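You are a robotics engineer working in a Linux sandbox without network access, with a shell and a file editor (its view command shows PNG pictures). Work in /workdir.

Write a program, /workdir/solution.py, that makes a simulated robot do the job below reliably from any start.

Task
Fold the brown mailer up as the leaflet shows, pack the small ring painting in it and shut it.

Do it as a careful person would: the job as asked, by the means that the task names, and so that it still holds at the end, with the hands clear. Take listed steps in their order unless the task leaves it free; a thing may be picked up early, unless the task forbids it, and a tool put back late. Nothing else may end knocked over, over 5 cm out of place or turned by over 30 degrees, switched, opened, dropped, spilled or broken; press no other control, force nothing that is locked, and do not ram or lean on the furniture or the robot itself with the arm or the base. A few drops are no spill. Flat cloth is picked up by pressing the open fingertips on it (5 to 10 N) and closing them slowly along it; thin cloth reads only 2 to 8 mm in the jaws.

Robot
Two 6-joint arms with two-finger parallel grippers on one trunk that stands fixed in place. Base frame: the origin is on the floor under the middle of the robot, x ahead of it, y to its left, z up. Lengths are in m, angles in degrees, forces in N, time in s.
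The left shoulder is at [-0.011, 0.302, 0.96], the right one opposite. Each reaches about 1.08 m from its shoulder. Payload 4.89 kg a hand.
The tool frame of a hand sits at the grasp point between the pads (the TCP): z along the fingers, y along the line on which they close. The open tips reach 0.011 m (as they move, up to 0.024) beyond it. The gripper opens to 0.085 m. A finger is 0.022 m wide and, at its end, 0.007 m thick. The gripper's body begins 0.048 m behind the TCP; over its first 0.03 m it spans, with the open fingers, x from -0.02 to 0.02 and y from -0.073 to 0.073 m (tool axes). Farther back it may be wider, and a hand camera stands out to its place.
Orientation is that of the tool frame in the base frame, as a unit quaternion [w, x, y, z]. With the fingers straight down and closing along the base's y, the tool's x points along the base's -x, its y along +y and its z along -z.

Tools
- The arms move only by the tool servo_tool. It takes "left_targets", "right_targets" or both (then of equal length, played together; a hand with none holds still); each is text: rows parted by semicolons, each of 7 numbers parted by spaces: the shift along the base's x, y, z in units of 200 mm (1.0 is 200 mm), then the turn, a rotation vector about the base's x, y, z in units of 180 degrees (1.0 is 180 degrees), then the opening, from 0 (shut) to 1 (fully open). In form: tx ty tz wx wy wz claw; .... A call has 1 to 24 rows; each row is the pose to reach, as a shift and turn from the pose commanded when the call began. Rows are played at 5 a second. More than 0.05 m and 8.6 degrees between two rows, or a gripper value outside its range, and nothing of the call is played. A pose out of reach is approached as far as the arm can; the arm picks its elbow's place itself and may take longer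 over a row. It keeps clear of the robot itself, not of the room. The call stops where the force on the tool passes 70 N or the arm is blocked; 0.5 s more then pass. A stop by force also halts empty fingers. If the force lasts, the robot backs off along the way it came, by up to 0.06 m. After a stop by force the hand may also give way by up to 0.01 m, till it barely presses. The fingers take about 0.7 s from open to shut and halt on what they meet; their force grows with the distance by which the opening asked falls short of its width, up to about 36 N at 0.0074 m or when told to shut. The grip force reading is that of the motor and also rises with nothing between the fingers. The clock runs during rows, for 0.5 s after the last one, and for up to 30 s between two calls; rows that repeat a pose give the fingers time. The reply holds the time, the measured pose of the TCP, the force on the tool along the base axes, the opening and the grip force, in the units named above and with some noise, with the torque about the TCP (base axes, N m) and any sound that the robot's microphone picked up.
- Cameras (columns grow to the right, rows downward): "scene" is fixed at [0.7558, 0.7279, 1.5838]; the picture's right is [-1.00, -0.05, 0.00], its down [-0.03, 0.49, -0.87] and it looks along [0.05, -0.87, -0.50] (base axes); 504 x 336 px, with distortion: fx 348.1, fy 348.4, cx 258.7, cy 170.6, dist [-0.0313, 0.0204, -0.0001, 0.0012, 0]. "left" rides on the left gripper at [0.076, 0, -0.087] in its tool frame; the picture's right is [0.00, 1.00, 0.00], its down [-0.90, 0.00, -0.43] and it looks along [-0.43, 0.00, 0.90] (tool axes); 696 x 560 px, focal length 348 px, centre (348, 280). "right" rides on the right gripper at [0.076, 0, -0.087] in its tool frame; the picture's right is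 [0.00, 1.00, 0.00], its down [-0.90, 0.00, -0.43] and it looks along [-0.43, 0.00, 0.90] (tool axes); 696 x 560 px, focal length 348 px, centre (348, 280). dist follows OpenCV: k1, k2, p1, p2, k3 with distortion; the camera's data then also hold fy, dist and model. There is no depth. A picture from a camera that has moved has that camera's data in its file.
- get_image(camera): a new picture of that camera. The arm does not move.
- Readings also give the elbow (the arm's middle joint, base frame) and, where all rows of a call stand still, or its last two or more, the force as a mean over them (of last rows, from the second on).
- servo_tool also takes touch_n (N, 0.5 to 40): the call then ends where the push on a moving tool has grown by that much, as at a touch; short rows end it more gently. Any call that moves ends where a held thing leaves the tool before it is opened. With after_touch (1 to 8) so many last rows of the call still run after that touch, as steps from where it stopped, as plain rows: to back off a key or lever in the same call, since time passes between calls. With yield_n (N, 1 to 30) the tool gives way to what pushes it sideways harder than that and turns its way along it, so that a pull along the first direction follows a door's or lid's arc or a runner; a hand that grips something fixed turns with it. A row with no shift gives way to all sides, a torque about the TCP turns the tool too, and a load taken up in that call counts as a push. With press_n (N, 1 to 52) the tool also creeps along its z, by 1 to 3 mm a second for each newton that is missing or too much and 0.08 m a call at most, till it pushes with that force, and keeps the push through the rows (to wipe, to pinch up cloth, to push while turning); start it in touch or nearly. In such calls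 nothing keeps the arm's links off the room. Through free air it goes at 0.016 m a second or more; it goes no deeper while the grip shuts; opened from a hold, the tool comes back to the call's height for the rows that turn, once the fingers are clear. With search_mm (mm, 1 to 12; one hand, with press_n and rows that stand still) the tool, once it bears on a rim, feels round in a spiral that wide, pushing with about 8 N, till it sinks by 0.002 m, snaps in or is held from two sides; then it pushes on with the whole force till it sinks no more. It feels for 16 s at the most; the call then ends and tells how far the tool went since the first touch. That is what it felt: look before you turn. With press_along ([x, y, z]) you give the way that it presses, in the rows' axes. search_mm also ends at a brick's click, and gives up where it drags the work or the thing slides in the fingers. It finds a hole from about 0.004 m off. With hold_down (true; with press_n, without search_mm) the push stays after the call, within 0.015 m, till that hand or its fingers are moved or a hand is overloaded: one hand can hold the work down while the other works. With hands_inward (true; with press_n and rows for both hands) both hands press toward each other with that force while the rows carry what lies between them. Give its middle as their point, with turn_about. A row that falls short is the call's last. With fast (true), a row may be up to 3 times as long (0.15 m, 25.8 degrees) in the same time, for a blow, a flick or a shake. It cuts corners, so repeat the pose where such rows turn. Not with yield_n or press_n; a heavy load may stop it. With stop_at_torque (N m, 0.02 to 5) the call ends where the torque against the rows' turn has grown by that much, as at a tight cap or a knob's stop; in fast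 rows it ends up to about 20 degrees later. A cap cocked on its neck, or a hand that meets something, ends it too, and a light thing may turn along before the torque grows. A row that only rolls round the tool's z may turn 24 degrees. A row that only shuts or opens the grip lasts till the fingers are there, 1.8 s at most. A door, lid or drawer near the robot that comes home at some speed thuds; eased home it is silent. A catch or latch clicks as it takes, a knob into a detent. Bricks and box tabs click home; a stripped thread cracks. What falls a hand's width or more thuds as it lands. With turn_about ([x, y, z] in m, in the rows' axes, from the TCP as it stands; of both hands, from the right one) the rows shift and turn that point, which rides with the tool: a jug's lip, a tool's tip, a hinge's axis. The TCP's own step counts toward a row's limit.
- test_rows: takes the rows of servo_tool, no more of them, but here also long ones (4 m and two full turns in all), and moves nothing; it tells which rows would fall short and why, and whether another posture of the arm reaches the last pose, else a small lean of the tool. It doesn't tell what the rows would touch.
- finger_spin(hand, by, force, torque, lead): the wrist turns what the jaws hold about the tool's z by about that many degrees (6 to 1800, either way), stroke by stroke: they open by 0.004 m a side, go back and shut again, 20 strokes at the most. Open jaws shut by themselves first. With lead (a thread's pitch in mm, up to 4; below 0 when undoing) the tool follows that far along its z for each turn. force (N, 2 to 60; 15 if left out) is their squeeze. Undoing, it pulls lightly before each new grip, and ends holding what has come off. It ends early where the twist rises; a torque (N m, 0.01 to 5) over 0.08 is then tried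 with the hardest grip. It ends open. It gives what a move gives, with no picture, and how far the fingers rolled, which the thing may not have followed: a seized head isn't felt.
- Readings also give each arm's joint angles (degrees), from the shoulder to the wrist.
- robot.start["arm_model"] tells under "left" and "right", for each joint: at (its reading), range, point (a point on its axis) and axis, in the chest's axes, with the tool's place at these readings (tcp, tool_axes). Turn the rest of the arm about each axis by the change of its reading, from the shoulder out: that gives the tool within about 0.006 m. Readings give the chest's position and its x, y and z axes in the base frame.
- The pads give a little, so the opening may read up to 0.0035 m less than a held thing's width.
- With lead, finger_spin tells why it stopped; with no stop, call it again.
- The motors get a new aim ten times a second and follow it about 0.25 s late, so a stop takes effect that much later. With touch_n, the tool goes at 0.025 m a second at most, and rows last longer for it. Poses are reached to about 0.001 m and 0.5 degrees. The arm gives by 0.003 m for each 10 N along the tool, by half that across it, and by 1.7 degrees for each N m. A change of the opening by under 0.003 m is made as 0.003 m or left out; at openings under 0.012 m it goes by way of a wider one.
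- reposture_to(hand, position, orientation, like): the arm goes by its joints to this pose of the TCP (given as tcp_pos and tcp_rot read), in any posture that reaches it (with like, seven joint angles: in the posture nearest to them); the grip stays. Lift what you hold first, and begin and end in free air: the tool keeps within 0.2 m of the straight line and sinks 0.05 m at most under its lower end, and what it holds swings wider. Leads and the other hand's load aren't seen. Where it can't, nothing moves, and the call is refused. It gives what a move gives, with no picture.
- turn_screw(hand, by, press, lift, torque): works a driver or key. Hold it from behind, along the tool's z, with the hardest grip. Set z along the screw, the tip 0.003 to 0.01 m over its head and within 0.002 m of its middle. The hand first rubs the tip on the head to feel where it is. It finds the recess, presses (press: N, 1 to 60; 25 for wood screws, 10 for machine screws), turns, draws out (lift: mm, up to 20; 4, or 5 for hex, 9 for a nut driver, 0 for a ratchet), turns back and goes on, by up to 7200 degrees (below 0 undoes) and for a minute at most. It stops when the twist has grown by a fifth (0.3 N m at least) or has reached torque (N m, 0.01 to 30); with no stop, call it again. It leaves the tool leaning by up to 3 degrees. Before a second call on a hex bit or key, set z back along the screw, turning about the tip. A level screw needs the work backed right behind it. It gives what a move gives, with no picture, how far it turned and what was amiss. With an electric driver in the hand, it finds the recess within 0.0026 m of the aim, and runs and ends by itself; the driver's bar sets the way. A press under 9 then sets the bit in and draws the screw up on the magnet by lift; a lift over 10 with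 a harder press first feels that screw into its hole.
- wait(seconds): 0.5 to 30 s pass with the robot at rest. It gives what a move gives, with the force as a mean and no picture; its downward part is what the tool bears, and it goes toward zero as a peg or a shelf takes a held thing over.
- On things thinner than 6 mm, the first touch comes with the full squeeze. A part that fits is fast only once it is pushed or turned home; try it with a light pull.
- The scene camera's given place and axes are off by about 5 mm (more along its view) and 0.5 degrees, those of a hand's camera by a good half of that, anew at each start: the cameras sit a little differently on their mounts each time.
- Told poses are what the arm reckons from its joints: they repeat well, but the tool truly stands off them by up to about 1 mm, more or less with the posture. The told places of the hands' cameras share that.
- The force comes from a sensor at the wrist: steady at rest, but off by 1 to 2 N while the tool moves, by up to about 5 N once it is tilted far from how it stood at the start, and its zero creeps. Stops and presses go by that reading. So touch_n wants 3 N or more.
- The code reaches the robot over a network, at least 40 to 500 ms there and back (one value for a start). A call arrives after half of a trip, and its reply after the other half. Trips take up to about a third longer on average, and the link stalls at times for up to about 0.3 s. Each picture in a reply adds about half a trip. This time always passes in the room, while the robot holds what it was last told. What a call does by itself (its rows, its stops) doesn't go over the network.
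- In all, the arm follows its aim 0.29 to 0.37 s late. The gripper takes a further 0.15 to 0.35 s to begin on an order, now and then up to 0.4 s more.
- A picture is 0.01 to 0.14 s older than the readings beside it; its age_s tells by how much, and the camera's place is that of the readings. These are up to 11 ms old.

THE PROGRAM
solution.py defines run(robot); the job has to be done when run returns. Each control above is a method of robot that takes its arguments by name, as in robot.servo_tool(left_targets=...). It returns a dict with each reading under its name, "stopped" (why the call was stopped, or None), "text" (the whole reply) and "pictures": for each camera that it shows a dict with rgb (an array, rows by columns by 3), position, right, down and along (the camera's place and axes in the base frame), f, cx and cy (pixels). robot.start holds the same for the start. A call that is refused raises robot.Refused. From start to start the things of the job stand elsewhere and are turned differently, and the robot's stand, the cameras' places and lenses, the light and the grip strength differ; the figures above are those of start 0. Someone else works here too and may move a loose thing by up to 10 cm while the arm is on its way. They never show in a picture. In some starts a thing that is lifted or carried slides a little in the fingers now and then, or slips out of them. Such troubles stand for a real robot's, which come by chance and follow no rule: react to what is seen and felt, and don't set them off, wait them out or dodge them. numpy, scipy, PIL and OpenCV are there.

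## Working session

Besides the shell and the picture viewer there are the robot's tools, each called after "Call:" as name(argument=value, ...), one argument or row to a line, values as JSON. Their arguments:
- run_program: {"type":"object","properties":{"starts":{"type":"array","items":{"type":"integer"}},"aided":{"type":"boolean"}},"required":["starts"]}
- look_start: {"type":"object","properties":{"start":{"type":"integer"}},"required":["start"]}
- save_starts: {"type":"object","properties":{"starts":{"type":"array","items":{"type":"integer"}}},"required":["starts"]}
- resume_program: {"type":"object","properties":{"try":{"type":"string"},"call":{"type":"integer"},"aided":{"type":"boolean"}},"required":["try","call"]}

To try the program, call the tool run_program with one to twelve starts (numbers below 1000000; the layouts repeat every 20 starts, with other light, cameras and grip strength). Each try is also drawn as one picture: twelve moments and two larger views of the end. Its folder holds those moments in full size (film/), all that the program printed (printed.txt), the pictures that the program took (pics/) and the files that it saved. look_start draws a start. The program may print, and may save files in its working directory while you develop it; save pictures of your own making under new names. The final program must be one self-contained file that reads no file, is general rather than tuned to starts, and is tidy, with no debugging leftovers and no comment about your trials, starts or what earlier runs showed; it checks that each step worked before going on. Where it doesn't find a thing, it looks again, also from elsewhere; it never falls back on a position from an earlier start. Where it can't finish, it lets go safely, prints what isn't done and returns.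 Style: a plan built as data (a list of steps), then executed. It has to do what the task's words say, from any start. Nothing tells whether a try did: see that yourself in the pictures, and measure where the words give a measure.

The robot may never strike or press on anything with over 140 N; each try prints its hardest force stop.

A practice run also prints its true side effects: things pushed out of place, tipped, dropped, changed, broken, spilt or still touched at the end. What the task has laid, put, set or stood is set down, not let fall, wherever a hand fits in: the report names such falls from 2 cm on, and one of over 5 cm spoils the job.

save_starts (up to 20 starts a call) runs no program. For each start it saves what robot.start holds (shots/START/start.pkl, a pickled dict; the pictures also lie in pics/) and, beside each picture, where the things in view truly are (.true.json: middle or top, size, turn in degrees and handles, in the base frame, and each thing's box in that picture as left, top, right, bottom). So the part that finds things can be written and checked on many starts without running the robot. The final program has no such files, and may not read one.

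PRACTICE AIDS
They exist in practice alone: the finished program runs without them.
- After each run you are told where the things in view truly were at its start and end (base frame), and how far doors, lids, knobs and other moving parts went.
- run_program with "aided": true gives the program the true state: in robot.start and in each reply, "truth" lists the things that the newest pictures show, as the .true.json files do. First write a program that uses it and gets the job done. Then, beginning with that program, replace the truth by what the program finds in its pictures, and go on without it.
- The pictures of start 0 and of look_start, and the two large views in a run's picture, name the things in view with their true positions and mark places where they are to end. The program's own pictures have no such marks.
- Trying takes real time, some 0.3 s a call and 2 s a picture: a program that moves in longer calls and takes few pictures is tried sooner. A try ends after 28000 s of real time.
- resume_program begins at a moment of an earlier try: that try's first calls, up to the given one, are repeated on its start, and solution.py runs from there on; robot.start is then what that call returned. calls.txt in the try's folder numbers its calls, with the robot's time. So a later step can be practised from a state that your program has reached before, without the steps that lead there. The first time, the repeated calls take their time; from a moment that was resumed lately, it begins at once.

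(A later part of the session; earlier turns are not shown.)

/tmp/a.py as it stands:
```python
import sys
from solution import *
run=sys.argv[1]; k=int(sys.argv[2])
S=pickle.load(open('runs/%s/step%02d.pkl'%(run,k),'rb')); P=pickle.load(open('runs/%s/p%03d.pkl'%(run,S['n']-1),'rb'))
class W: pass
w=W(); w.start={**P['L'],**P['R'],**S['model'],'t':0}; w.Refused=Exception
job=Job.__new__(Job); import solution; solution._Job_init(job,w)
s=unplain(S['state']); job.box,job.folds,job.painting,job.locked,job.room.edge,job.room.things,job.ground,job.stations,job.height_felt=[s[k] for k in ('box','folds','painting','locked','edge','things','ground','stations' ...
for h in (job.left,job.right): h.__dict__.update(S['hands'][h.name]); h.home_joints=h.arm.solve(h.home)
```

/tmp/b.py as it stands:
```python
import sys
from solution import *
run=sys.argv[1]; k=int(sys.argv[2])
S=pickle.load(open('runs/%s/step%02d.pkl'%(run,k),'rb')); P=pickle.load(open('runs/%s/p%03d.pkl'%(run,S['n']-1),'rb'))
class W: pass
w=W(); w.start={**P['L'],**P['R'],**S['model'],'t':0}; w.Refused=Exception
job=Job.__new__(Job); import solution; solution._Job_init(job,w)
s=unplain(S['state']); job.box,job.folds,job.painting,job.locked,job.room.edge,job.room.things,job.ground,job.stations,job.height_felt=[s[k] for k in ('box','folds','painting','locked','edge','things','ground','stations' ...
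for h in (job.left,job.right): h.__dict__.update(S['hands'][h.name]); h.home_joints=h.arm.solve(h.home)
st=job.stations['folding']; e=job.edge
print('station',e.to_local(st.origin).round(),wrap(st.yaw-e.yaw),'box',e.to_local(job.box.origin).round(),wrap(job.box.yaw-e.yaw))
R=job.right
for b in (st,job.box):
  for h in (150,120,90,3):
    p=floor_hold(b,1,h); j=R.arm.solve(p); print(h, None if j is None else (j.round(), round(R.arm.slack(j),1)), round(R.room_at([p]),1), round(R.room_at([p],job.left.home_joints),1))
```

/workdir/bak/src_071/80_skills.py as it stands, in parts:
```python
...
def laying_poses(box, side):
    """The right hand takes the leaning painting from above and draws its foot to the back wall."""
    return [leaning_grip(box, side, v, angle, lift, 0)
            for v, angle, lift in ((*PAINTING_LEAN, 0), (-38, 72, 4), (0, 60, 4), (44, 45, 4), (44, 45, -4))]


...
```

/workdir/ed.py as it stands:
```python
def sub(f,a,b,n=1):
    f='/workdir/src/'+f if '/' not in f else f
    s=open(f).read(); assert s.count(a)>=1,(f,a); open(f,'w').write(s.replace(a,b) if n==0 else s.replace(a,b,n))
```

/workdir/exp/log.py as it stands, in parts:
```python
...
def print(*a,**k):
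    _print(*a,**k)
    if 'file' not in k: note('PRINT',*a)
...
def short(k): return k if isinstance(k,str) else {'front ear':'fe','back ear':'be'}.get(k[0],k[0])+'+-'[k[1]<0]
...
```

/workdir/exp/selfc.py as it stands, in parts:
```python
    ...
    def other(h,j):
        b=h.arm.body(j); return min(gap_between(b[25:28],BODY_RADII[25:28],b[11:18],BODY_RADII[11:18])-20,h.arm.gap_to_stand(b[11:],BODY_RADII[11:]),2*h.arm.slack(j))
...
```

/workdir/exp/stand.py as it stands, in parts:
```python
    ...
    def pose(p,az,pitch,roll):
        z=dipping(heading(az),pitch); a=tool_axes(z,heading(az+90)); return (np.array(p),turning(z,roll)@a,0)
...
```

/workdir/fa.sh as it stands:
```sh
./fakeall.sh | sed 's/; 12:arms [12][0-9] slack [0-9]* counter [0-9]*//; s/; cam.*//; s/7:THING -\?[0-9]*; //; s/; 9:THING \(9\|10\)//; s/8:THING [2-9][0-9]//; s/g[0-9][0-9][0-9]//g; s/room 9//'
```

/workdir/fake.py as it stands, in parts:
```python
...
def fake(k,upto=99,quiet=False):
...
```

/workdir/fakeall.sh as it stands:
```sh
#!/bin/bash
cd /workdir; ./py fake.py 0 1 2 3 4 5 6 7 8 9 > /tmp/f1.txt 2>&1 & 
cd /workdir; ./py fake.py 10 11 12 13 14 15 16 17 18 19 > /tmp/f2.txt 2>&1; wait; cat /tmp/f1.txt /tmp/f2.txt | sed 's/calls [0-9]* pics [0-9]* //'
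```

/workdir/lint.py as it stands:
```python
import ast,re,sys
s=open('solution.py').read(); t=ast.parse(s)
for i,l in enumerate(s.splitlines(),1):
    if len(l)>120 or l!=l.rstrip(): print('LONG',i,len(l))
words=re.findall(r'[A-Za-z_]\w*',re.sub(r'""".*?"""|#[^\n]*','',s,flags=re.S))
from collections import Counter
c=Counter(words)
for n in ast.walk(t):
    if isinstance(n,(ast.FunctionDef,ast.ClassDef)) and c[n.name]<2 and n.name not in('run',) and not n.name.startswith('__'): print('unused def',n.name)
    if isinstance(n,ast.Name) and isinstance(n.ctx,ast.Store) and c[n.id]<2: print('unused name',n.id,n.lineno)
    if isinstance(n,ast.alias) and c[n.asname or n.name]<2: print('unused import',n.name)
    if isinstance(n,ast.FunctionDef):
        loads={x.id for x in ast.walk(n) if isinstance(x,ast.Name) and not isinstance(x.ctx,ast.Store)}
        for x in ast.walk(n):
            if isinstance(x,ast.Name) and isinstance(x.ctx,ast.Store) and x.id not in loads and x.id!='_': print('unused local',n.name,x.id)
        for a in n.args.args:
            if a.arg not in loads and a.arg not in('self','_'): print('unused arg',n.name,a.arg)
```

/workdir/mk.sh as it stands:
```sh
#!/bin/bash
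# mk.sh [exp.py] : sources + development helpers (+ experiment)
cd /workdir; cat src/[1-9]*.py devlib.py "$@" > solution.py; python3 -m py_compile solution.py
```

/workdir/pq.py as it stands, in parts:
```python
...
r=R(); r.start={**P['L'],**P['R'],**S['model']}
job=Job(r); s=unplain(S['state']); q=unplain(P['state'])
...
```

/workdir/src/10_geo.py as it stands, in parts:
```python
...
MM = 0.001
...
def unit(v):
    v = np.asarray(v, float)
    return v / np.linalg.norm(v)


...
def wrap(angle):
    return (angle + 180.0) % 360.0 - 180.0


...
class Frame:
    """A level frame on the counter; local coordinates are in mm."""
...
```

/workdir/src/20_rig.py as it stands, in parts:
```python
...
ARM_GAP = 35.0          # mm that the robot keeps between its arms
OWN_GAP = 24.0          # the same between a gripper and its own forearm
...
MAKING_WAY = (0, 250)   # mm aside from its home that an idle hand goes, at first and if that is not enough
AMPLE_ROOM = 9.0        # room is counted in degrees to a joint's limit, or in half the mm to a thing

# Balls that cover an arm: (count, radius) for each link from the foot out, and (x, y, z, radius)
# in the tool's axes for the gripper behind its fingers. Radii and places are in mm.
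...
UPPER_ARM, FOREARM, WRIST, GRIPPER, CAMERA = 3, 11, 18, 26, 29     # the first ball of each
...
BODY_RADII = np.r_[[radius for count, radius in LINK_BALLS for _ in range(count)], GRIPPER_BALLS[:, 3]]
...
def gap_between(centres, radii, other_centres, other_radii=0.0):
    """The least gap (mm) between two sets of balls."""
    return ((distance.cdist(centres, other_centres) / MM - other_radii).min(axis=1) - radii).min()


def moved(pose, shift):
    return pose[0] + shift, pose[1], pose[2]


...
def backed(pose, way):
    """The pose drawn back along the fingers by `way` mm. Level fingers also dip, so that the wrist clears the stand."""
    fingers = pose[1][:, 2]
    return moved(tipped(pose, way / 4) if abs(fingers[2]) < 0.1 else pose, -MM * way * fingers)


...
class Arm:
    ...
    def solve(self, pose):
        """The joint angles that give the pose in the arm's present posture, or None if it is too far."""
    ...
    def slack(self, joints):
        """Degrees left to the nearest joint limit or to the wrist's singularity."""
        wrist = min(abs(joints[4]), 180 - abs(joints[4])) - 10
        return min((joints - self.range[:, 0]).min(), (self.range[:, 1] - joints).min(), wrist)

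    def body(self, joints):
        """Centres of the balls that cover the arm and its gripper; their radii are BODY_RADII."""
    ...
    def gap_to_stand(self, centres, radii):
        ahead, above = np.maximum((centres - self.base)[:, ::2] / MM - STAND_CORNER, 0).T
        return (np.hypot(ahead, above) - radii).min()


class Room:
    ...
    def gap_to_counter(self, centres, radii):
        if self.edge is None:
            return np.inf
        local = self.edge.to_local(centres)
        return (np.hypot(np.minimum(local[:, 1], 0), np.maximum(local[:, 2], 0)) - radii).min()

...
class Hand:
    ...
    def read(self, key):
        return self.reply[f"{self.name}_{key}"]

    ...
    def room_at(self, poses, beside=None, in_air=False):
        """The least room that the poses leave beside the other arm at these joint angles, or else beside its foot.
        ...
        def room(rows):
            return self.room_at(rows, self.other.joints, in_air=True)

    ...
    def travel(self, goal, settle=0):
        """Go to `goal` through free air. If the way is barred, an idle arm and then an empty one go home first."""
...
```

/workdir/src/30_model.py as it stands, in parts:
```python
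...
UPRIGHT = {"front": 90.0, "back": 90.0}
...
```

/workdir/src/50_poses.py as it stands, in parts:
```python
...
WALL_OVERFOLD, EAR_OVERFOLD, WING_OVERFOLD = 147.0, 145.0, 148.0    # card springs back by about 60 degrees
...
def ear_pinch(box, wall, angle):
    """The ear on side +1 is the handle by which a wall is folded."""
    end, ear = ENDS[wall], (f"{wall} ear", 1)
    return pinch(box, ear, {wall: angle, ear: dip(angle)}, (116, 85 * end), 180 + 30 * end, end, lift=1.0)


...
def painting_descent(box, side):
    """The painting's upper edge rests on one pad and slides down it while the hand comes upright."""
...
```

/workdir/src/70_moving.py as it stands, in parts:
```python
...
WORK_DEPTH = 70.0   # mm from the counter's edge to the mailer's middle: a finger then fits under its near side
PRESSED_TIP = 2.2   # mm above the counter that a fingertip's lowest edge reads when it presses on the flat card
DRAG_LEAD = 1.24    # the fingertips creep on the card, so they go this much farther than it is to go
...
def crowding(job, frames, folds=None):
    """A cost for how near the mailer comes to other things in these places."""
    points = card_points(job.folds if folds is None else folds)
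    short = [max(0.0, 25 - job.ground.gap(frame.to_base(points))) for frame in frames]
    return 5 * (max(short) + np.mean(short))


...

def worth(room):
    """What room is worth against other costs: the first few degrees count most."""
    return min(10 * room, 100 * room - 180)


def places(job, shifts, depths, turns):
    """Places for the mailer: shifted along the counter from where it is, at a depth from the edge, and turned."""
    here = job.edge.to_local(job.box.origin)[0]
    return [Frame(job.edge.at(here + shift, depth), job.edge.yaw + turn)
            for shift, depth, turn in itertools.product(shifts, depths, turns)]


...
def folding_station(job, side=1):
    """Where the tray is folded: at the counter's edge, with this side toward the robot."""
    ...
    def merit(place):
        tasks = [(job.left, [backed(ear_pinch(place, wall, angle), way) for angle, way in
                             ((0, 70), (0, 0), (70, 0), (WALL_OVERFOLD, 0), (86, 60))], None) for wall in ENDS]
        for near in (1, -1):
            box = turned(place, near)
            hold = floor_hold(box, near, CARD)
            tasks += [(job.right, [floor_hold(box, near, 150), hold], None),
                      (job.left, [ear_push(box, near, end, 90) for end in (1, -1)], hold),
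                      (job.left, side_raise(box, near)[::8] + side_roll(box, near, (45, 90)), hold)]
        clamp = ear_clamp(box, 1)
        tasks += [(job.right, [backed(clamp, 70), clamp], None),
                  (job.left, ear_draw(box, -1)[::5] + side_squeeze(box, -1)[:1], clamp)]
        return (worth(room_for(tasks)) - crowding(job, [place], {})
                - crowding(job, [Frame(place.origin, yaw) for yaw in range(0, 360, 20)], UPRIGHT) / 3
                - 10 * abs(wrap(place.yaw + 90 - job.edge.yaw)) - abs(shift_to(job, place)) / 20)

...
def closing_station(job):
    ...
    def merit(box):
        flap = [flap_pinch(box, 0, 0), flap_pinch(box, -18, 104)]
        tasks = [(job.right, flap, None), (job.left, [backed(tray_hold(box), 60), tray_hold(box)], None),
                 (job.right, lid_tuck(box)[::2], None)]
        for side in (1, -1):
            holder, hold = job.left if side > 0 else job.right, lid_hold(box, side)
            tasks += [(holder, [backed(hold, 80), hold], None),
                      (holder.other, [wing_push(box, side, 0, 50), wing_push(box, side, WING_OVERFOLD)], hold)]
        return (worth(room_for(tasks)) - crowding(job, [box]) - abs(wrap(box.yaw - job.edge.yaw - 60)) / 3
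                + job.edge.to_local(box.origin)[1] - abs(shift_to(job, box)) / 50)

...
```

```bash
cd /workdir && head -6 fake.py | cut -c1-200; cat > frag.py <<'E'
import sys, fake as F, numpy as np, itertools
G=F.folding_station.__globals__
def probe(job,name,fn):
    st=job.stations[name]; e=job.edge; res=[]
    for (a,d,y) in ((0,0,0),(5,4,2),(19,7,3.5)):
        rec=[]
        def room_for(tasks):
            rs=[G['_rf']([t]) for t in tasks]; rec.append((min(rs),int(np.argmin(rs)))); return min(rs)
        G['_rf']=G['room_for']; pl=G['places']; G['room_for']=room_for
        G['places']=lambda *_:[G['Frame'](st.origin+0.001*(i*a*e.u+j*d*e.v),st.yaw+k*y) for i,j,k in (itertools.product((1,-1),repeat=3) if a else [(0,0,0)])]
        job.stations.pop(name); fn(job); job.stations[name]=st; G['room_for']=G['_rf']; G['places']=pl
        res.append('%.0f(t%d)'%min(rec))
    return name[0]+' '+' '.join(res)
import io,contextlib
for k in map(int,sys.argv[1:]):
    with contextlib.redirect_stdout(io.StringIO()): job=F.fake(k)
    print(k,probe(job,'folding',G['folding_station']),'|',probe(job,'closing',G['closing_station']),flush=True)
E
(./py frag.py 0 1 2 3 4 5 6 7 8 9 > /tmp/g1.txt 2>&1 &  ./py frag.py 10 11 12 13 14 15 16 17 18 19 > /tmp/g2.txt 2>&1; wait); cat /tmp/g1.txt /tmp/g2.txt | tail -24 | cut -c1-160
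```

```text
from lib import *
import sys
class Fake:
    "kinematics only"
    class Refused(Exception): pass
    def __init__(s,k):
0 f 2(t9) 2(t9) 2(t9) | c 15(t0) 15(t0) -inf(t2)
1 f 2(t9) -1(t1) -14(t1) | c 15(t0) 15(t0) -inf(t0)
2 f 2(t9) 1(t1) -12(t1) | c 15(t0) 15(t0) 15(t0)
3 f 2(t9) -8(t1) -20(t1) | c 15(t0) 15(t0) 15(t0)
4 f 2(t9) -1(t1) -13(t1) | c 15(t0) 15(t0) 8(t2)
5 f 2(t9) -9(t1) -22(t1) | c 15(t0) 15(t0) 15(t0)
6 f 2(t9) 2(t9) -8(t1) | c 15(t0) 15(t0) -inf(t2)
7 f 2(t9) -2(t1) -15(t1) | c 15(t0) 15(t0) 15(t0)
8 f 2(t9) 2(t9) 2(t9) | c 15(t0) 15(t0) 13(t2)
9 f 0(t7) -inf(t2) -inf(t2) | c 15(t0) 9(t2) -inf(t2)
10 f 2(t9) 0(t1) -12(t1) | c 15(t0) -inf(t4) -inf(t3)
11 f 2(t9) -4(t1) -17(t1) | c 15(t0) 15(t0) 10(t2)
12 f 2(t9) 0(t1) -12(t1) | c 15(t0) -inf(t0) -inf(t0)
13 f 2(t9) 2(t9) 2(t9) | c 15(t0) 15(t0) 15(t0)
14 f 2(t9) -3(t1) -15(t1) | c 15(t0) 15(t0) 15(t0)
15 f 2(t9) -2(t1) -14(t1) | c 15(t0) 15(t0) 15(t0)
16 f 2(t9) -1(t1) -14(t1) | c 15(t0) 15(t0) 10(t2)
17 f 2(t9) 2(t9) 2(t9) | c 15(t0) 15(t0) 13(t2)
18 f 2(t9) -4(t1) -16(t1) | c 15(t0) 15(t0) 15(t0)
19 f 2(t9) -4(t1) -17(t1) | c 15(t0) 15(t0) 15(t0)
```

```bash
cd /workdir && cat /tmp/a.py > /tmp/b.py; cat >> /tmp/b.py <<'E'
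st=job.stations['folding']; e=job.edge; L=job.left
def parts(h,p):
    j=h.arm.solve(p)
    if j is None: return 'none'
    c=h.arm.body(j); r=BODY_RADII
    return 'slack %.0f own %.0f counter %.0f stand %.0f foot %.0f'%(h.arm.slack(j),gap_between(c[GRIPPER:CAMERA], r[GRIPPER:CAMERA],c[FOREARM:WRIST], r[FOREARM:WRIST]) - OWN_GAP,h.room.gap_to_counter(c[UPPER_ARM:], r[UPPER_ARM:]),h.arm.gap_to_stand(c[FOREARM:], r[FOREARM:]),gap_between(c,r,h.other.foot,r[:len(h.other.foot)])-ARM_GAP)
for angle,way in ((0, 70), (0, 0), (70, 0), (WALL_OVERFOLD, 0), (86, 60)): print(angle,way,parts(L,backed(ear_pinch(st,'back',angle),way)))
rf=room_for; rec=[]
def spy(tasks): rec.append([rf([t]) for t in tasks]); return min(rec[-1])
solution.room_for=spy
for a in (-40,-20,0,20,40):
  for y in sys.argv[3:]:
    p=Frame(st.origin+a*MM*e.u,e.yaw+int(y)); solution.places=lambda *_:[p]; job.stations.pop('folding'); folding_station(job)
    print(a,y,np.round(rec[-1]).tolist(),'crowd %.0f %.0f'%(crowding(job,[p],{}),crowding(job, [Frame(p.origin, yaw) for yaw in range(0, 360, 20)], UPRIGHT) / 3))
E
./py /tmp/b.py 127_start514 4 -90 | sed 's/\.0//g'; ./py /tmp/b.py 140_start629 4 -90 -100 | sed 's/\.0//g'; grep -n "def gap_to_stand" -A6 src/20_rig.py
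```

```text
0 70 slack 36 own 51 counter 160 stand 49 foot 43
0 0 slack 41 own 59 counter 101 stand 87 foot 82
70 0 slack 60 own 120 counter 105 stand 183 foot 184
147 0 slack 36 own 190 counter 97 stand 265 foot 309
86 60 slack 49 own 136 counter 171 stand 205 foot 225
-40 -90 [11, 15, 15, 15, 4, 15, 15, 5, 15, 2] crowd 0 66
-20 -90 [12, 15, 15, 15, 4, 15, 15, 5, 15, 2] crowd 0 48
0 -90 [13, 15, 15, 15, 4, 15, 15, 5, 15, 2] crowd 0 12
20 -90 [15, 11, 15, 15, 4, 15, 15, 5, 15, 2] crowd 0 0
40 -90 [15, 1, 15, 15, 4, 15, 15, 5, 15, 2] crowd 0 0
0 70 slack 4 own 22 counter 185 stand 89 foot 35
0 0 slack 7 own 15 counter 121 stand 75 foot 101
70 0 slack 37 own 49 counter 124 stand 147 foot 190
147 0 slack 28 own 140 counter 91 stand 116 foot 322
86 60 slack 38 own 57 counter 177 stand 168 foot 209
-40 -90 [-6, 2, -inf, 15, -3, -inf, 15, -3, 15, 2] crowd 0 0
-40 -100 [8, 5, -inf, 15, 2, -inf, 15, 3, 15, 2] crowd 0 0
-20 -90 [-3, 2, -inf, 15, -3, -inf, 15, -3, 15, 2] crowd 0 0
-20 -100 [7, 4, -inf, 15, 2, 9, 15, 2, 15, 2] crowd 0 0
0 -90 [-0, 2, -inf, 15, -4, -inf, 15, -4, 15, 2] crowd 0 0
0 -100 [7, 4, 3, 15, 1, 15, 15, 1, 15, 2] crowd 0 0
20 -90 [3, 2, -inf, 15, -5, 12, 15, -5, 15, 2] crowd 0 0
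20 -100 [7, 3, 15, 15, 0, 15, 15, 0, 15, 2] crowd 0 0
40 -90 [6, 2, 12, 15, -5, 12, 15, -5, 15, 2] crowd 137 0
40 -100 [8, 3, 15, 15, -1, 15, 15, -1, 15, 2] crowd 61 0
160:    def gap_to_stand(self, centres, radii):
161-        ahead, above = np.maximum((centres - self.base)[:, ::2] / MM - STAND_CORNER, 0).T
162-        return (np.hypot(ahead, above) - radii).min()
163-
164-
165-class Room:
166-    """What the arms keep clear of. The edge's frame has u along the counter's edge and v into it."""
```

```bash
cd /workdir && grep -n "def close_in" -A13 src/*.py | cut -d- -f3-; sed -n 23,32p src/80_skills.py; sed -n '/^def fold_wing/,$p' src/80_skills.py; sed -n '/    def solve/,/def slack/p' src/20_rig.py | head -30
```

```text
src/70_moving.py:62:def close_in(job, hand, ready, stand_off, thing="mailer"):
    """Go to the pose along the fingers, after a last glance at the thing."""
    hand.travel(backed(ready, stand_off), settle=1)
    job.confirm(thing)
    hand.approach(ready)


def shut_on(hand, thickness):
    """Shut the fingers on a thing of this thickness; it reads thicker if it lies askew between them."""
    hand.grip(0)
    if not 0.75 * thickness - 0.5 < hand.width < thickness + 4.6:
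        raise Trouble(f"the {hand.name} hand's fingers did not find what they were to hold")


def fold_wall(job, wall):
    """The left hand takes the wall by its ear, bends it well past upright and eases it back."""
    hand, box, start = job.left, job.box, job.folds.get(wall, 0.0)
    take_hold(job, hand, ear_pinch(box, wall, start), 36, 70)
    hand.move(*[ear_pinch(box, wall, angle) for angle in np.linspace(start, WALL_OVERFOLD, 20)[1:]])
    hand.dwell()
    hand.move(*[ear_pinch(box, wall, angle) for angle in np.linspace(WALL_OVERFOLD, 90, 9)[1:]])
    hand.grip(25)
    hand.move(backed(hand.pose, 60), moved(backed(hand.pose, 60), 0.05 * box.u))

def fold_wing(job, side):
    """One hand holds the lid while the other sweeps this wing in."""
    box = job.box
    holder, pusher = (job.left, job.right) if side > 0 else (job.right, job.left)
    start = wing_push(box, side, 0, gap=12)
    beside = moved(start, 0.045 * side * box.u)
    pusher.travel(moved(beside, -0.07 * box.v))
    take_hold(job, holder, lid_hold(box, side), 40, 80)
    pusher.move(beside, start, *[wing_push(box, side, angle) for angle in np.linspace(0, WING_OVERFOLD, 14)])
    pusher.dwell()
    out = wing_push(box, side, 75, gap=25)
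    pusher.move(wing_push(box, side, 110), wing_push(box, side, 75), out, moved(out, 0.06 * side * box.u))
    let_go(holder, 40, 80)
    job.left.move(moved(job.left.pose, -0.1 * job.edge.v))


def fold_flap(job):
    """The left hand holds the tray while the right one bends the flap over the lid's edge."""
    hand, box, start = job.right, job.box, job.folds.get("flap", 0.0)
    hand.travel(backed(opened(flap_pinch(box, 0, start), 36), 70))
    take_hold(job, job.left, tray_hold(box), 24, 60)
    take_hold(job, hand, flap_pinch(box, 0, start), 36, 70)
    hand.move(*[flap_pinch(box, -18 * min(1, 1.5 * part), start + (104 - start) * part)
                for part in np.arange(1, 15) / 14], settle=6)
    hand.move(flap_pinch(box, -9, 80), flap_pinch(box, 0, 58))
    let_go(hand, 30, 60)
    let_go(job.left, 24, 60)
    job.left.move(moved(job.left.pose, -0.1 * box.u))


def shut_lid(job):
    """Tuck the flap in behind the front wall and press the lid home."""
    hand, box, start = job.right, job.box, job.folds.get("lid", 0.0)
    ready, first, *rest = lid_tuck(box, start) if start < 60 else [lid_press(box, lid) for lid in (45, 62)]
    hand.travel(ready, settle=1)
    job.confirm()
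    hand.approach(first)
    for pose in rest:
        hand.move(pose, shift=0.012, settle=1)
    hand.touch(moved(lid_press(box, 90), -0.004 * UP), 8)
    hand.press(15)
    hand.rise(8)
    hand.move(moved(hand.pose, 0.08 * UP))
    def solve(self, pose):
        """The joint angles that give the pose in the arm's present posture, or None if it is too far."""
        p, a = self.points, self.axes
        centre = p[4] + a[4] * ((p[5] - p[4]) @ a[4])
        spin = pose[1] @ self.tool.T
        wrist = pose[0] + spin @ (centre - self.tcp) - p[0]
        offset = (centre - p[0]) @ a[1] / np.hypot(wrist[0], wrist[1])
        if abs(offset) >= 1:
            return None
        across = np.sign(cross(centre - p[0], a[1])[2]) * np.degrees(np.arccos(offset))
        pan = angle_about(a[0], a[1], heading(bearing(wrist) + across))
        undo = turning(a[0], -pan)
        wrist, spin = undo @ wrist + p[0], undo @ spin
        pitch = angle_about(a[1], cross(a[1], a[5]), cross(a[1], spin @ a[5]))
        pitched = turning(a[1], pitch)
        yaw = angle_about(a[4], a[5], pitched.T @ spin @ a[5])
        roll = angle_about(a[5], a[4], (pitched @ turning(a[4], yaw)).T @ spin @ a[4])
        upper, fore, span = (v - a[1] * (v @ a[1]) for v in
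                             (p[2] - p[1], p[3] - p[2], wrist - pitched @ (centre - p[3]) - p[1]))
        bend = (span @ span - upper @ upper - fore @ fore) / (2 * np.sqrt((upper @ upper) * (fore @ fore)))
        if abs(bend) >= 1:
            return None
        bent = angle_about(a[1], upper, fore)
        elbow = np.sign(bent) * np.degrees(np.arccos(bend)) - bent
        lift = angle_about(a[1], upper + turning(a[1], elbow) @ fore, span)
        change = [pan, lift, elbow * (a[2] @ a[1]), (pitch - lift - elbow) * (a[3] @ a[1]), yaw, roll]
        middle = self.range.mean(axis=1)
        return middle + wrap(self.zero + change - middle)

    def slack(self, joints):
```

```bash
cd /workdir && grep -n "room_for" src/*.py | cut -c1-110; sed -n 3,9p src/70_moving.py; cat > /tmp/e.py <<'E'
from ed import sub
f='src/70_moving.py'
sub(f,'''def room_for(tasks):
    """The least room that the tasks leave: each is a hand, its poses, and the pose of the other hand meanwhile."""
    room = AMPLE_ROOM + 6
    for hand, poses, other in tasks:
        beside = None if other is None else hand.other.arm.solve(other)
        room = min(room, hand.room_at(poses, beside))
    return room


''','')
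sub(f,'''def places(job''','''def ease(tasks):
    """The worth of the room that the tasks leave: each is a hand, its poses, and the other hand's pose meanwhile.

    The mailer never lies just where it should, so a pose at the very end of an arm's reach counts as barred.
    """
    total = 0.0
    for hand, poses, other in tasks:
        beside = None if other is None else hand.other.arm.solve(other)
        farther = (moved(pose, MM * SPARE_REACH * unit(pose[0] - hand.arm.base)) for pose in poses)
        stretched = any(hand.arm.solve(pose) is None for pose in farther)
        total += worth(min(hand.room_at(poses, beside), -2 if stretched else AMPLE_ROOM + 6))
    return total


def places(job''')
sub(f,'(worth(room_for(tasks)) - crowding(job, [place], {})','(ease(tasks) - crowding(job, [place], {})')
sub(f,'(worth(room_for(tasks)) - crowding(job, [box])','(ease(tasks) - crowding(job, [box])')
sub(f,'- 10 * abs(wrap(place.yaw + 90','- 20 * abs(wrap(place.yaw + 90')
sub(f,'PRESSED_TIP = 2.2 ','SPARE_REACH = 18.0  # mm by which an arm has to reach beyond its work\nPRESSED_TIP = 2.2 ')
s=open('frag.py').read()
s=s.replace("rs=[G['_rf']([t]) for t in tasks]","rs=[min(15,h.room_at(p,None if o is None else h.other.arm.solve(o)))+(50 if name=='folding' and i in(4,7,9) else 0) for i,(h,p,o) in enumerate(tasks)]").replace("G['room_for']","G['ease']")
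open('frag.py','w').write(s)
E
PYTHONPATH=. python3 /tmp/e.py; ./mk.sh; head -4 lib.py | cut -c1-200; (./py frag.py 0 1 2 3 4 5 6 7 8 9 > /tmp/g1.txt 2>&1 &  ./py frag.py 10 11 12 13 14 15 16 17 18 19 > /tmp/g2.txt 2>&1; wait); cat /tmp/g1.txt /tmp/g2.txt | tail -24 | cut -c1-160
```

```text
src/70_moving.py:226:def room_for(tasks):
src/70_moving.py:268:        return (worth(room_for(tasks)) - crowding(job, [place], {})
src/70_moving.py:306:        return (worth(room_for(tasks)) - crowding(job, [box]) - abs(wrap(box.yaw - job.ed
src/80_skills.py:192:    return max((room_for([(job.right, laying_poses(box, side) + painting_descent(box, sid
# ---------------------------------------------------------------- finding things and moving the mailer about

WORK_DEPTH = 70.0   # mm from the counter's edge to the mailer's middle: a finger then fits under its near side
PRESSED_TIP = 2.2   # mm above the counter that a fingertip's lowest edge reads when it presses on the flat card
DRAG_LEAD = 1.24    # the fingertips creep on the card, so they go this much farther than it is to go
# Where the flat blank can be pinched, on either side of it.
SPOTS = [(45, -88), (75, -88), (116, -85), (116, -95), (182, -28), (182, 28), (120, 86), (118, 95), (103, 190),
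import glob
for _f in sorted(glob.glob('/workdir/src/[1-9]*.py'))+['/workdir/devlib.py']: exec(compile(open(_f).read(),_f,'exec'))
class Still:
    def __init__(s,k): s.start=startdata(k)
  File "/workdir/frag.py", line 16, in <module>
    with contextlib.redirect_stdout(io.StringIO()): job=F.fake(k)
                                                        ~~~~~~^^^
  File "/workdir/fake.py", line 73, in fake
    if step.station: bring(job,step.station(job))
                               ~~~~~~~~~~~~^^^^^
  File "/workdir/src/70_moving.py", line 298, in packing_station
    job.stations["packing"] = max(places(job, range(-180, 221, 40), (100, 140, 170, 200), (0, -30)), key=merit)
                              ~~~^^^^^^^^^^^^^^^^^^^^^^^^^^^^^^^^^^^^^^^^^^^^^^^^^^^^^^^^^^^^^^^^^^^^^^^^^^^^^^
  File "/workdir/src/70_moving.py", line 291, in merit
    packing = 2 * best_pick(job, picks, box).merit() if picks else 0
                  ~~~~~~~~~^^^^^^^^^^^^^^^^^
  File "/workdir/fake.py", line 58, in pp_
    x=_pp(job,*a); job.robot.pick='%s%d/%d room %.0f'%(x[0].name[0],x[1],x[2][2],x.room); return x
  File "/workdir/src/80_skills.py", line 138, in best_pick
    card, laying, best = box.to_base(card_points(job.folds)), laying_side(job, box)[0], None
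                                                              ~~~~~~~~~~~^^^^^^^^^^
  File "/workdir/src/80_skills.py", line 192, in laying_side
    return max((room_for([(job.right, laying_poses(box, side) + painting_descent(box, side)[::3], None)]), side)
               for side in (1, -1))
  File "/workdir/src/80_skills.py", line 192, in <genexpr>
    return max((room_for([(job.right, laying_poses(box, side) + painting_descent(box, side)[::3], None)]), side)
                ^^^^^^^^
NameError: name 'room_for' is not defined
```

```bash
cd /workdir && bash fa.sh 2>&1 | sed 's/t=[0-9]* //; s/7:THING [0-9]*//' | cut -c1-180
```

```text
Traceback (most recent call last):
  File "/workdir/fake.py", line 90, in <module>
    for k in map(int,sys.argv[1:]): fake(k)
                                    ~~~~^^^
  File "/workdir/fake.py", line 73, in fake
    if step.station: bring(job,step.station(job))
                               ~~~~~~~~~~~~^^^^^
  File "/workdir/src/70_moving.py", line 298, in packing_station
    job.stations["packing"] = max(places(job, range(-180, 221, 40), (100, 140, 170, 200), (0, -30)), key=merit)
                              ~~~^^^^^^^^^^^^^^^^^^^^^^^^^^^^^^^^^^^^^^^^^^^^^^^^^^^^^^^^^^^^^^^^^^^^^^^^^^^^^^
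  File "/workdir/src/70_moving.py", line 291, in merit
    packing = 2 * best_pick(job, picks, box).merit() if picks else 0
                  ~~~~~~~~~^^^^^^^^^^^^^^^^^
  File "/workdir/fake.py", line 58, in pp_
    x=_pp(job,*a); job.robot.pick='%s%d/%d room %.0f'%(x[0].name[0],x[1],x[2][2],x.room); return x
  File "/workdir/src/80_skills.py", line 138, in best_pick
    card, laying, best = box.to_base(card_points(job.folds)), laying_side(job, box)[0], None
                                                              ~~~~~~~~~~~^^^^^^^^^^
  File "/workdir/src/80_skills.py", line 192, in laying_side
    return max((room_for([(job.right, laying_poses(box, side) + painting_descent(box, side)[::3], None)]), side)
  File "/workdir/src/80_skills.py", line 192, in <genexpr>
    return max((room_for([(job.right, laying_poses(box, side) + painting_descent(box, side)[::3], None)]), side)
                ^^^^^^^^
NameError: name 'room_for' is not defined
Traceback (most recent call last):
  File "/workdir/fake.py", line 90, in <module>
    for k in map(int,sys.argv[1:]): fake(k)
                                    ~~~~^^^
  File "/workdir/fake.py", line 73, in fake
    if step.station: bring(job,step.station(job))
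                               ~~~~~~~~~~~~^^^^^
  File "/workdir/src/70_moving.py", line 298, in packing_station
    job.stations["packing"] = max(places(job, range(-180, 221, 40), (100, 140, 170, 200), (0, -30)), key=merit)
                              ~~~^^^^^^^^^^^^^^^^^^^^^^^^^^^^^^^^^^^^^^^^^^^^^^^^^^^^^^^^^^^^^^^^^^^^^^^^^^^^^^
  File "/workdir/src/70_moving.py", line 291, in merit
    packing = 2 * best_pick(job, picks, box).merit() if picks else 0
                  ~~~~~~~~~^^^^^^^^^^^^^^^^^
  File "/workdir/fake.py", line 58, in pp_
    x=_pp(job,*a); job.robot.pick='%s%d/%d room %.0f'%(x[0].name[0],x[1],x[2][2],x.room); return x
  File "/workdir/src/80_skills.py", line 138, in best_pick
    card, laying, best = box.to_base(card_points(job.folds)), laying_side(job, box)[0], None
                                                              ~~~~~~~~~~~^^^^^^^^^^
  File "/workdir/src/80_skills.py", line 192, in laying_side
    return max((room_for([(job.right, laying_poses(box, side) + painting_descent(box, side)[::3], None)]), side)
  File "/workdir/src/80_skills.py", line 192, in <genexpr>
    return max((room_for([(job.right, laying_poses(box, side) + painting_descent(box, side)[::3], None)]), side)
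                ^^^^^^^^
NameError: name 'room_for' is not defined
```

```bash
cd /workdir && cat > /tmp/e.py <<'E'
from ed import sub
sub('src/80_skills.py','''    return max((room_for([(job.right, laying_poses(box, side) + painting_descent(box, side)[::3], None)]), side)
''','''    return max((min(FULL_ROOM, job.right.room_at(laying_poses(box, side) + painting_descent(box, side)[::3])), side)
''')
sub('src/70_moving.py','else AMPLE_ROOM + 6))','else FULL_ROOM))')
sub('src/20_rig.py',"or in half the mm to a thing\n","or in half the mm to a thing\nFULL_ROOM = 15.0        # more than this is of no use\n")
E
PYTHONPATH=. python3 /tmp/e.py; grep -n "AMPLE_ROOM + " src/*.py | cut -c1-150; ./mk.sh; (./py frag.py 0 1 2 3 4 5 6 7 8 9 > /tmp/g1.txt 2>&1 &  ./py frag.py 10 11 12 13 14 15 16 17 18 19 > /tmp/g2.txt 2>&1; wait); cat /tmp/g1.txt /tmp/g2.txt | grep -v "^ " | cut -c1-160;  bash fa.sh 2>&1 | grep -v "^ " | sed 's/t=[0-9]* //; s/7:THING [0-9]*//' | cut -c1-180
```

```text
0 f 13(t0) 8(t1) -4(t1) | c 15(t0) 15(t0) 15(t0)
1 f 11(t0) 8(t1) -5(t1) | c 15(t0) 15(t0) 15(t0)
2 f 11(t0) 9(t0) -2(t1) | c 15(t0) 15(t0) 15(t0)
3 f 12(t0) 2(t1) -11(t1) | c 15(t0) 15(t0) 13(t2)
4 f 11(t0) 9(t0) -4(t1) | c 15(t0) 15(t0) 15(t0)
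5 f 11(t0) 9(t0) -3(t1) | c 15(t0) 15(t0) 15(t0)
6 f 12(t0) 5(t1) -8(t1) | c 15(t0) 15(t0) 15(t0)
7 f 12(t0) 8(t1) -5(t1) | c 15(t0) 15(t0) 2(t2)
8 f 12(t0) 9(t0) -2(t1) | c 15(t0) 15(t0) 15(t0)
9 f 3(t1) 2(t1) -1(t1) | c 15(t0) 15(t0) 5(t4)
10 f 14(t0) 10(t1) -2(t1) | c 15(t0) 15(t0) 12(t4)
11 f 12(t0) 6(t1) -7(t1) | c 15(t0) 15(t0) 15(t0)
12 f 12(t0) 9(t0) -3(t1) | c 15(t0) 15(t0) -inf(t0)
13 f 12(t0) 9(t0) -0(t1) | c 15(t0) 15(t0) 6(t2)
14 f 12(t0) 7(t1) -5(t1) | c 15(t0) 15(t0) 15(t0)
15 f 11(t0) 8(t1) -5(t1) | c 15(t0) 15(t0) 15(t0)
16 f 11(t0) 9(t1) -4(t1) | c 15(t0) 15(t0) 15(t0)
17 f 13(t0) 10(t0) 1(t1) | c 15(t0) 15(t0) 15(t0)
18 f 12(t0) 6(t1) -6(t1) | c 15(t0) 15(t0) 15(t0)
19 f 12(t0) 5(t1) -7(t1) | c 15(t0) 15(t0) 15(t0)
0 cpu 18 l(8,70,-90)g66 r(8,69,90) r(8,69,-90) r(-11,140,0) Pr70/56 room 8 r(108,70,60) | 8:THING 5
1 cpu 27 l(-7,63,-83)g44 l(-14,69,-90)g46 r(-14,69,90)g3 r(-14,69,-90)g97 r(165,200,0) Pr30/50  r(165,69,60) | 
2 cpu 28 l(-14,50,-70)g96 l(-13,70,-90) r(-13,70,90)g84 r(-13,70,-90) r(86,200,0) Pr40/50  r(116,70,60) | 
3 cpu 32 l(20,49,-69) l(0,70,-90) r(0,70,90)g77 r(0,70,-90) r(100,200,0) Pr40/50  r(100,70,60) | 
4 cpu 26 l(43,18,26) l(-6,26,-41)g83 l(-14,69,-90) r(-14,69,90) r(-14,69,-90) r(85,199,-30) Pr40/50  r(115,69,60) | 
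5 cpu 25 l(13,49,-69)g63 l(-17,69,-90)g63 r(-17,69,90)g19 r(-17,69,-90) r(122,199,0) Pr30/50  r(122,69,60) | 
6 cpu 25 l(-7,19,-29)g68 l(-2,69,-90)g26 r(-2,69,90) r(-2,69,-90) r(57,200,-30)g99 Pr40/50  r(117,69,60)g86 | 2:OWN -10/34; 
7 cpu 34 l(-14,56,-76)g94 l(-9,70,-90) r(-9,70,90)g67 r(-9,70,-90) r(90,200,0) Pr40/50  r(90,69,60) | 2:OWN 4/53; 
8 cpu 20 l(-2,70,-90)g27 r(-2,70,90) r(-2,70,-90) r(57,170,-30) Pl60/50  r(117,69,60)g87 | 
9 cpu 19 l(390,13,-13) l(362,30,-46)g74 l(467,69,-100)g9 r(467,69,80) r(467,69,-100) r(487,200,0) Pl40/68  r(667,49,30)g-1 | 2:OWN -16/37; 3:arms 35 slack 3 counter 91; 3:OWN -32/4
10 cpu 24 l(-11,70,-90) r(-11,70,90) r(-11,70,-90) r(48,199,-30) Pr40/50  r(168,49,75) | 
11 cpu 23 l(-6,70,-90) r(-6,70,90) r(-6,70,-90) r(-66,169,-30) Pl50/50  r(113,70,60) | 
12 cpu 27 l(24,37,-56)g32 l(-8,70,-90)g42 r(-8,70,90)g1 r(-8,70,-90)g93 r(171,200,0)g96 Pr40/56  r(171,69,60) | 
13 cpu 12 l(-7,69,-90)g37 r(-7,69,90) r(-7,69,-90) r(-27,199,-30) Pl70/85 room 6 r(92,70,60) | 
14 cpu 31 l(3,50,-69)g62 l(-5,70,-90)g85 r(-5,70,90)g42 r(-5,70,-90) r(134,200,0) Pr40/50  r(134,69,60) | 
15 cpu 22 l(-11,69,-90)g70 r(-11,69,90)g36 r(-11,69,-90) r(128,200,-30) Pr40/56  r(128,69,60) | 
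16 cpu 26 l(-2,49,-69) l(-15,69,-90) r(-15,70,90) r(-15,70,-90) r(-35,200,-30)g45 Pl60/50  r(114,70,60) | 
17 cpu 23 l(7,70,-90)g67 r(7,70,90) r(7,70,-90) r(-12,199,0) Pr40/50  r(107,70,60) | 2:OWN -26/43; 
18 cpu 23 l(-4,70,-90)g66 r(-4,69,90)g23 r(-4,69,-90) r(135,199,-30) Pr40/50  r(135,69,60) | 
19 cpu 30 l(29,16,-22)g55 l(-6,69,-90)g84 r(-6,70,90)g41 r(-6,70,-90) r(133,200,0) Pr40/50  r(133,70,60) | 2:OWN 7/57; 
```

```bash
cd /workdir && cp bak/src_138/*.py src/ && cat > /tmp/e.py <<'E'
from ed import sub
f='src/70_moving.py'
sub(f,'''    """The least room that the tasks leave: each is a hand, its poses, and the pose of the other hand meanwhile."""
    room = AMPLE_ROOM + 6
    for hand, poses, other in tasks:
        beside = None if other is None else hand.other.arm.solve(other)
        room = min(room, hand.room_at(poses, beside))
''','''    """The least room that the tasks leave: each is a hand, its poses, and the pose of the other hand meanwhile.

    The mailer never comes to lie just where it should, so a pose at the very end of an arm's reach leaves none.
    """
    room = FULL_ROOM
    for hand, poses, other in tasks:
        beside = None if other is None else hand.other.arm.solve(other)
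        room = min(room, hand.room_at(poses, beside))
        if any(hand.arm.solve(moved(pose, MM * SPARE_REACH * unit(pose[0] - hand.arm.base))) is None for pose in poses):
            room = min(room, -1.0)
''')
sub(f,'PRESSED_TIP = 2.2 ','SPARE_REACH = 11.0  # mm by which an arm has to reach beyond its work\nPRESSED_TIP = 2.2 ')
sub(f,'''    """Go to the pose along the fingers, after a last glance at the thing."""
    hand.travel(backed(ready, stand_off), settle=1)
''','''    """Go to the pose along the fingers, after a last glance at the thing; from less far off where room is short."""
    starts = [backed(ready, part * stand_off) for part in (1.0, 0.85, 0.7)]
    hand.travel(max(starts, key=lambda start: min(2, hand.room_at([start]))), settle=1)
''')
sub('src/80_skills.py','''    return max((room_for([(job.right, laying_poses(box, side) + painting_descent(box, side)[::3], None)]), side)
''','''    return max((min(FULL_ROOM, job.right.room_at(laying_poses(box, side) + painting_descent(box, side)[::3])), side)
''')
sub('src/20_rig.py',"or in half the mm to a thing\n","or in half the mm to a thing\nFULL_ROOM = 15.0        # more than this is of no use\n")
E
PYTHONPATH=. python3 /tmp/e.py; ./mk.sh; grep -n "close_in(\|take_hold(" src/*.py | cut -c1-140; (./py frag.py 0 1 6 7 9 > /tmp/g1.txt 2>&1 &  ./py frag.py 10 12 13 > /tmp/g2.txt 2>&1; wait); cat /tmp/g1.txt /tmp/g2.txt | grep -v "^ " | cut -c1-160;  bash fa.sh 2>&1 | grep -v "^ " | sed 's/t=[0-9]* cpu [0-9]* //; s/7:THING [0-9]*//; s/ r([-0-9]*,[67][09],-\?90)//g' | cut -c1-180
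```

```text
src/70_moving.py:63:def close_in(job, hand, ready, stand_off, thing="mailer"):
src/70_moving.py:78:def take_hold(job, hand, pose, opening, stand_off, thing="mailer"):
src/70_moving.py:79:    close_in(job, hand, opened(pose, opening), stand_off, thing)
src/70_moving.py:206:            take_hold(job, hand, poses[0], opening, stand_off)
src/80_skills.py:26:    take_hold(job, hand, ear_pinch(box, wall, start), 36, 70)
src/80_skills.py:69:    close_in(job, job.right, clamp, 75)
src/80_skills.py:216:    take_hold(job, hand, grip, grip[2], 70, "painting")
src/80_skills.py:239:    take_hold(job, hand, painting_grip(middle, side * box.u, axes[:, 1], 0), 40, 70, "painting")
src/80_skills.py:257:    take_hold(job, holder, lid_hold(box, side), 40, 80)
src/80_skills.py:270:    take_hold(job, job.left, tray_hold(box), 24, 60)
src/80_skills.py:271:    take_hold(job, hand, flap_pinch(box, 0, start), 36, 70)
Traceback (most recent call last):
KeyError: 'ease'
Traceback (most recent call last):
KeyError: 'ease'
0 l(-51,70,-90)g93g67 r(-31,140,0)g97 Pr70/56 room 8 r(88,70,60) | 8:THING 5
1 l(10,63,-83)g62 l(5,69,-90)g66g23 r(185,200,-30) Pr40/50  r(185,69,60) | 
2 l(1,50,-70) l(6,70,-90) r(106,200,0) Pr40/50  r(106,70,60) | 
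3 l(34,49,-69) l(20,70,-90)g97 r(120,200,0) Pr40/50  r(120,70,60) | 
4 l(46,15,19) l(3,37,-55) l(5,70,-90) r(65,200,-30) Pr40/56  r(95,70,60) | 
5 l(42,49,-69)g92 l(22,70,-90)g59 r(122,200,0) Pr30/50  r(122,70,60) | 
6 l(-7,19,-29)g68 l(-2,69,-90)g26 r(57,200,-30)g99 Pr40/50  r(87,69,60) | 2:OWN -8/34; 
7 l(2,56,-76) l(10,70,-90)g87 r(110,199,0) Pr40/50  r(110,70,60) | 2:OWN 7/53; 
8 l(-62,70,-90)g87g75 r(-82,200,-30) Pl70/50  r(97,69,60) | 
9 l(416,11,-20) l(409,33,-60)g60 l(422,63,-93)g39 l(427,69,-100)g38 r(427,69,80) r(427,69,-100) r(487,200,0) Pl40/68  r(667,49,30)g-1 | 2:OWN -12/46; 3:OWN -30/40
10 l(28,70,-90)g96 r(48,199,-30) Pr40/50  r(138,49,75) | 
11 l(13,70,-90) r(-86,169,-30)g94 Pl50/50  r(93,70,60) | 
12 l(36,37,-56)g44 l(11,70,-90)g62g20 r(191,200,0)g76 Pr40/56  r(191,69,60) | 
13 l(-67,70,-90)g94 r(-47,200,-30) Pl70/85 room 6 r(102,70,60) | 
14 l(18,50,-69)g78 l(14,69,-90)g62 r(154,200,0) Pr40/50  r(154,69,60) | 
15 l(8,70,-90)g90g55 r(148,200,-30) Pr40/56  r(148,70,60) | 
16 l(13,49,-69) l(4,70,-90) r(-55,200,-30)g36 Pl60/50  r(94,70,60) | 
17 l(-52,69,-90) r(7,200,0) Pr40/50  r(97,70,60) | 2:OWN -9/45; 
18 l(15,70,-90)g86g43 r(155,199,-30) Pr40/50  r(155,69,60) | 
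19 l(40,16,-22)g64 l(12,63,-83)g94 l(13,70,-90)g61 r(153,200,0) Pr40/50  r(153,70,60) | 2:OWN 10/61; 
```

```bash
cd /workdir && cat > /tmp/e.py <<'E'
from ed import sub
f='src/70_moving.py'
sub(f,'''so a pose at the very end of an arm's reach leaves none.
    """
    room = FULL_ROOM
''','''so poses at the very end of an arm's reach leave little.
    """
    room, stretched = FULL_ROOM, False
''')
sub(f,'''        if any(hand.arm.solve(moved(pose, MM * SPARE_REACH * unit(pose[0] - hand.arm.base))) is None for pose in poses):
            room = min(room, -1.0)
    return room
''','''        farther = [moved(pose, MM * SPARE_REACH * unit(pose[0] - hand.arm.base)) for pose in poses]
        stretched = stretched or any(hand.arm.solve(pose) is None for pose in farther)
    return min(room - 2, 2) if stretched else room
''')
E
PYTHONPATH=. python3 /tmp/e.py; sed -i "s/G\['ease'\]/G['room_for']/g" frag.py; ./mk.sh; (./py frag.py 0 1 6 9 > /tmp/g1.txt 2>&1 &  ./py frag.py 7 10 12 13 > /tmp/g2.txt 2>&1; wait); cat /tmp/g1.txt /tmp/g2.txt | grep -v "^ " | cut -c1-160;  bash fa.sh 2>&1 | grep -v "^ " | sed 's/t=[0-9]* cpu [0-9]* //; s/7:THING [0-9]*//; s/ r([-0-9]*,[67][09],-\?90)//g' | cut -c1-180 | grep "^9 \|^10 \|^12 \|FAIL\|Error"; cat src/[1-9]*.py > solution.py && python3 lint.py; cp -r src bak/src_141
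```

```text
0 f 9(t0) 7(t0) 5(t0) | c 15(t0) 15(t0) -inf(t2)
1 f 10(t1) -1(t1) -14(t1) | c 15(t0) 15(t0) -inf(t0)
6 f 12(t0) 5(t1) -8(t1) | c 15(t0) 15(t0) -inf(t2)
9 f 3(t1) 2(t1) -inf(t2) | c 15(t0) 13(t2) -inf(t2)
7 f 9(t1) -2(t1) -15(t1) | c 15(t0) 15(t0) 15(t0)
10 f 9(t1) 0(t1) -12(t1) | c 15(t0) -inf(t4) -inf(t4)
12 f 10(t1) 0(t1) -12(t1) | c 15(t0) -inf(t0) -inf(t0)
13 f 8(t0) 6(t0) 4(t0) | c 15(t0) 15(t0) 15(t0)
9 l(424,11,-20) l(425,39,-66)g40 l(426,73,-93)g35 l(447,69,-100)g22 r(447,69,80) r(447,69,-100) r(467,199,0) Pl40/68  r(647,49,30)g18 | 2:OWN -14/50; 3:arms 46 slack 3 counter 92; 
10 l(8,70,-90) r(68,199,-30) Pr40/50  r(128,49,75) | 
12 l(36,37,-56)g44 l(11,70,-90)g62g20 r(191,200,0)g76 Pr40/56  r(191,69,60) | 
```

```bash
cd /workdir && cat > /tmp/e.py <<'E'
from ed import sub
f='src/70_moving.py'
s=open(f).read(); a=s.index('def room_for'); b=s.index('def worth'); open(f,'w').write(s[:a]+s[b:])
sub(f,'''def places(job''','''def ease(tasks):
    """The worth of the least room that the tasks leave: each is a hand, its poses, and the other hand's pose meanwhile.

    The mailer never comes to lie just where it should, so poses near the end of an arm's reach cost extra.
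    """
    room, stretch = FULL_ROOM, 0
    for hand, poses, other in tasks:
        beside = None if other is None else hand.other.arm.solve(other)
        room = min(room, hand.room_at(poses, beside))
        for pose in poses:
            away = MM * unit(pose[0] - hand.arm.base)
            stretch = max(stretch, sum(hand.arm.solve(moved(pose, way * away)) is None for way in (7, 14, 21)))
    return worth(room) - 80 * stretch


def places(job''')
sub(f,'(worth(room_for(tasks)) - crowding(job, [place], {})','(ease(tasks) - crowding(job, [place], {})')
sub(f,'(worth(room_for(tasks)) - crowding(job, [box])','(ease(tasks) - crowding(job, [box])')
sub(f,'SPARE_REACH = 11.0  # mm by which an arm has to reach beyond its work\n','')
E
PYTHONPATH=. python3 /tmp/e.py; sed -i "s/G\['room_for'\]/G['ease']/g" frag.py; ./mk.sh; (./py frag.py 0 1 6 9 > /tmp/g1.txt 2>&1 &  ./py frag.py 7 10 12 13 > /tmp/g2.txt 2>&1; wait); cat /tmp/g1.txt /tmp/g2.txt | grep -v "^ " | cut -c1-160;  bash fa.sh 2>&1 | grep -v "^ " | sed 's/t=[0-9]* //; s/7:THING [0-9]*//; s/ r([-0-9]*,[67][09],-\?90)//g; s/ l([-0-9]*,[0-5]\?[0-9],[-0-9]*)//g' | cut -c1-180; cat src/[1-9]*.py > solution.py && python3 lint.py; cp src/* bak/src_141/
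```

```text
0 f 9(t0) 7(t0) 5(t0) | c 15(t0) 15(t0) 15(t0)
1 f 10(t1) -1(t1) -14(t1) | c 15(t0) 15(t0) -inf(t0)
6 f 12(t0) 5(t1) -8(t1) | c 15(t0) 15(t0) 15(t0)
9 f 3(t1) -inf(t2) -inf(t2) | c 15(t0) 9(t2) -inf(t2)
7 f 9(t1) -2(t1) -15(t1) | c 15(t0) 15(t0) 15(t0)
10 f 9(t1) 0(t1) -12(t1) | c 15(t0) 15(t0) 3(t4)
12 f 10(t1) 0(t1) -12(t1) | c 15(t0) -inf(t0) -inf(t0)
13 f 8(t0) 6(t0) 4(t0) | c 15(t0) 15(t0) 15(t0)
0 cpu 26 l(-51,70,-90)g93g67 r(-31,140,0)g97 Pr70/56 room 8 r(118,70,60) | 8:THING 5
1 cpu 30 l(10,63,-83)g62 l(5,69,-90)g66g23 r(185,200,-30) Pr40/50  r(185,69,60) | 
2 cpu 29 l(6,70,-90) r(106,200,0) Pr40/50  r(106,70,60) | 
3 cpu 31 l(20,70,-90)g97 r(120,200,0) Pr40/50  r(120,70,60) | 
4 cpu 28 l(5,70,-90) r(65,200,-30) Pr40/56  r(95,70,60) | 
5 cpu 28g92 l(22,70,-90)g59 r(122,200,0) Pr30/50  r(122,70,60) | 
6 cpu 29g68 l(-2,69,-90)g26 r(57,200,-30)g99 Pr40/50  r(117,69,60)g86 | 2:OWN -8/34; 
7 cpu 31 l(10,70,-90)g87 r(110,199,0) Pr40/50  r(110,70,60) | 2:OWN 7/53; 
8 cpu 24 l(-62,70,-90)g87g75 r(-82,200,-30) Pl70/50  r(97,69,60) | 
9 cpu 31g60 l(422,63,-93)g39 l(427,69,-100)g38 r(427,69,80) r(427,69,-100) r(487,200,0) Pl40/68  r(637,50,30)g28 | 2:OWN -12/46; 3:OWN -30/40
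10 cpu 32 l(8,70,-90) r(68,199,-30) Pr40/50  r(158,50,75) | 
11 cpu 35 l(13,70,-90) r(-86,169,-30)g94 Pl50/50  r(93,70,60) | 
12 cpu 38g44 l(11,70,-90)g62g20 r(191,200,0)g76 Pr40/56  r(191,69,60) | 
13 cpu 14 l(-67,70,-90)g94 r(-47,200,-30) Pl70/85 room 6 r(102,70,60) | 
14 cpu 37g78 l(14,69,-90)g62 r(154,200,0) Pr40/50  r(154,69,60) | 
15 cpu 28 l(8,70,-90)g90g55 r(148,200,-30) Pr40/56  r(148,70,60) | 
16 cpu 34 l(4,70,-90) r(-55,200,-30)g36 Pl60/50  r(94,70,60) | 
17 cpu 23 l(-52,69,-90) r(7,200,0) Pr40/50  r(97,70,60) | 2:OWN -9/45; 
18 cpu 21 l(15,70,-90)g86g43 r(155,199,-30) Pr40/50  r(155,69,60) | 
19 cpu 32g64 l(12,63,-83)g94 l(13,70,-90)g61 r(153,200,0) Pr40/50  r(153,70,60) | 2:OWN 10/61; 
```

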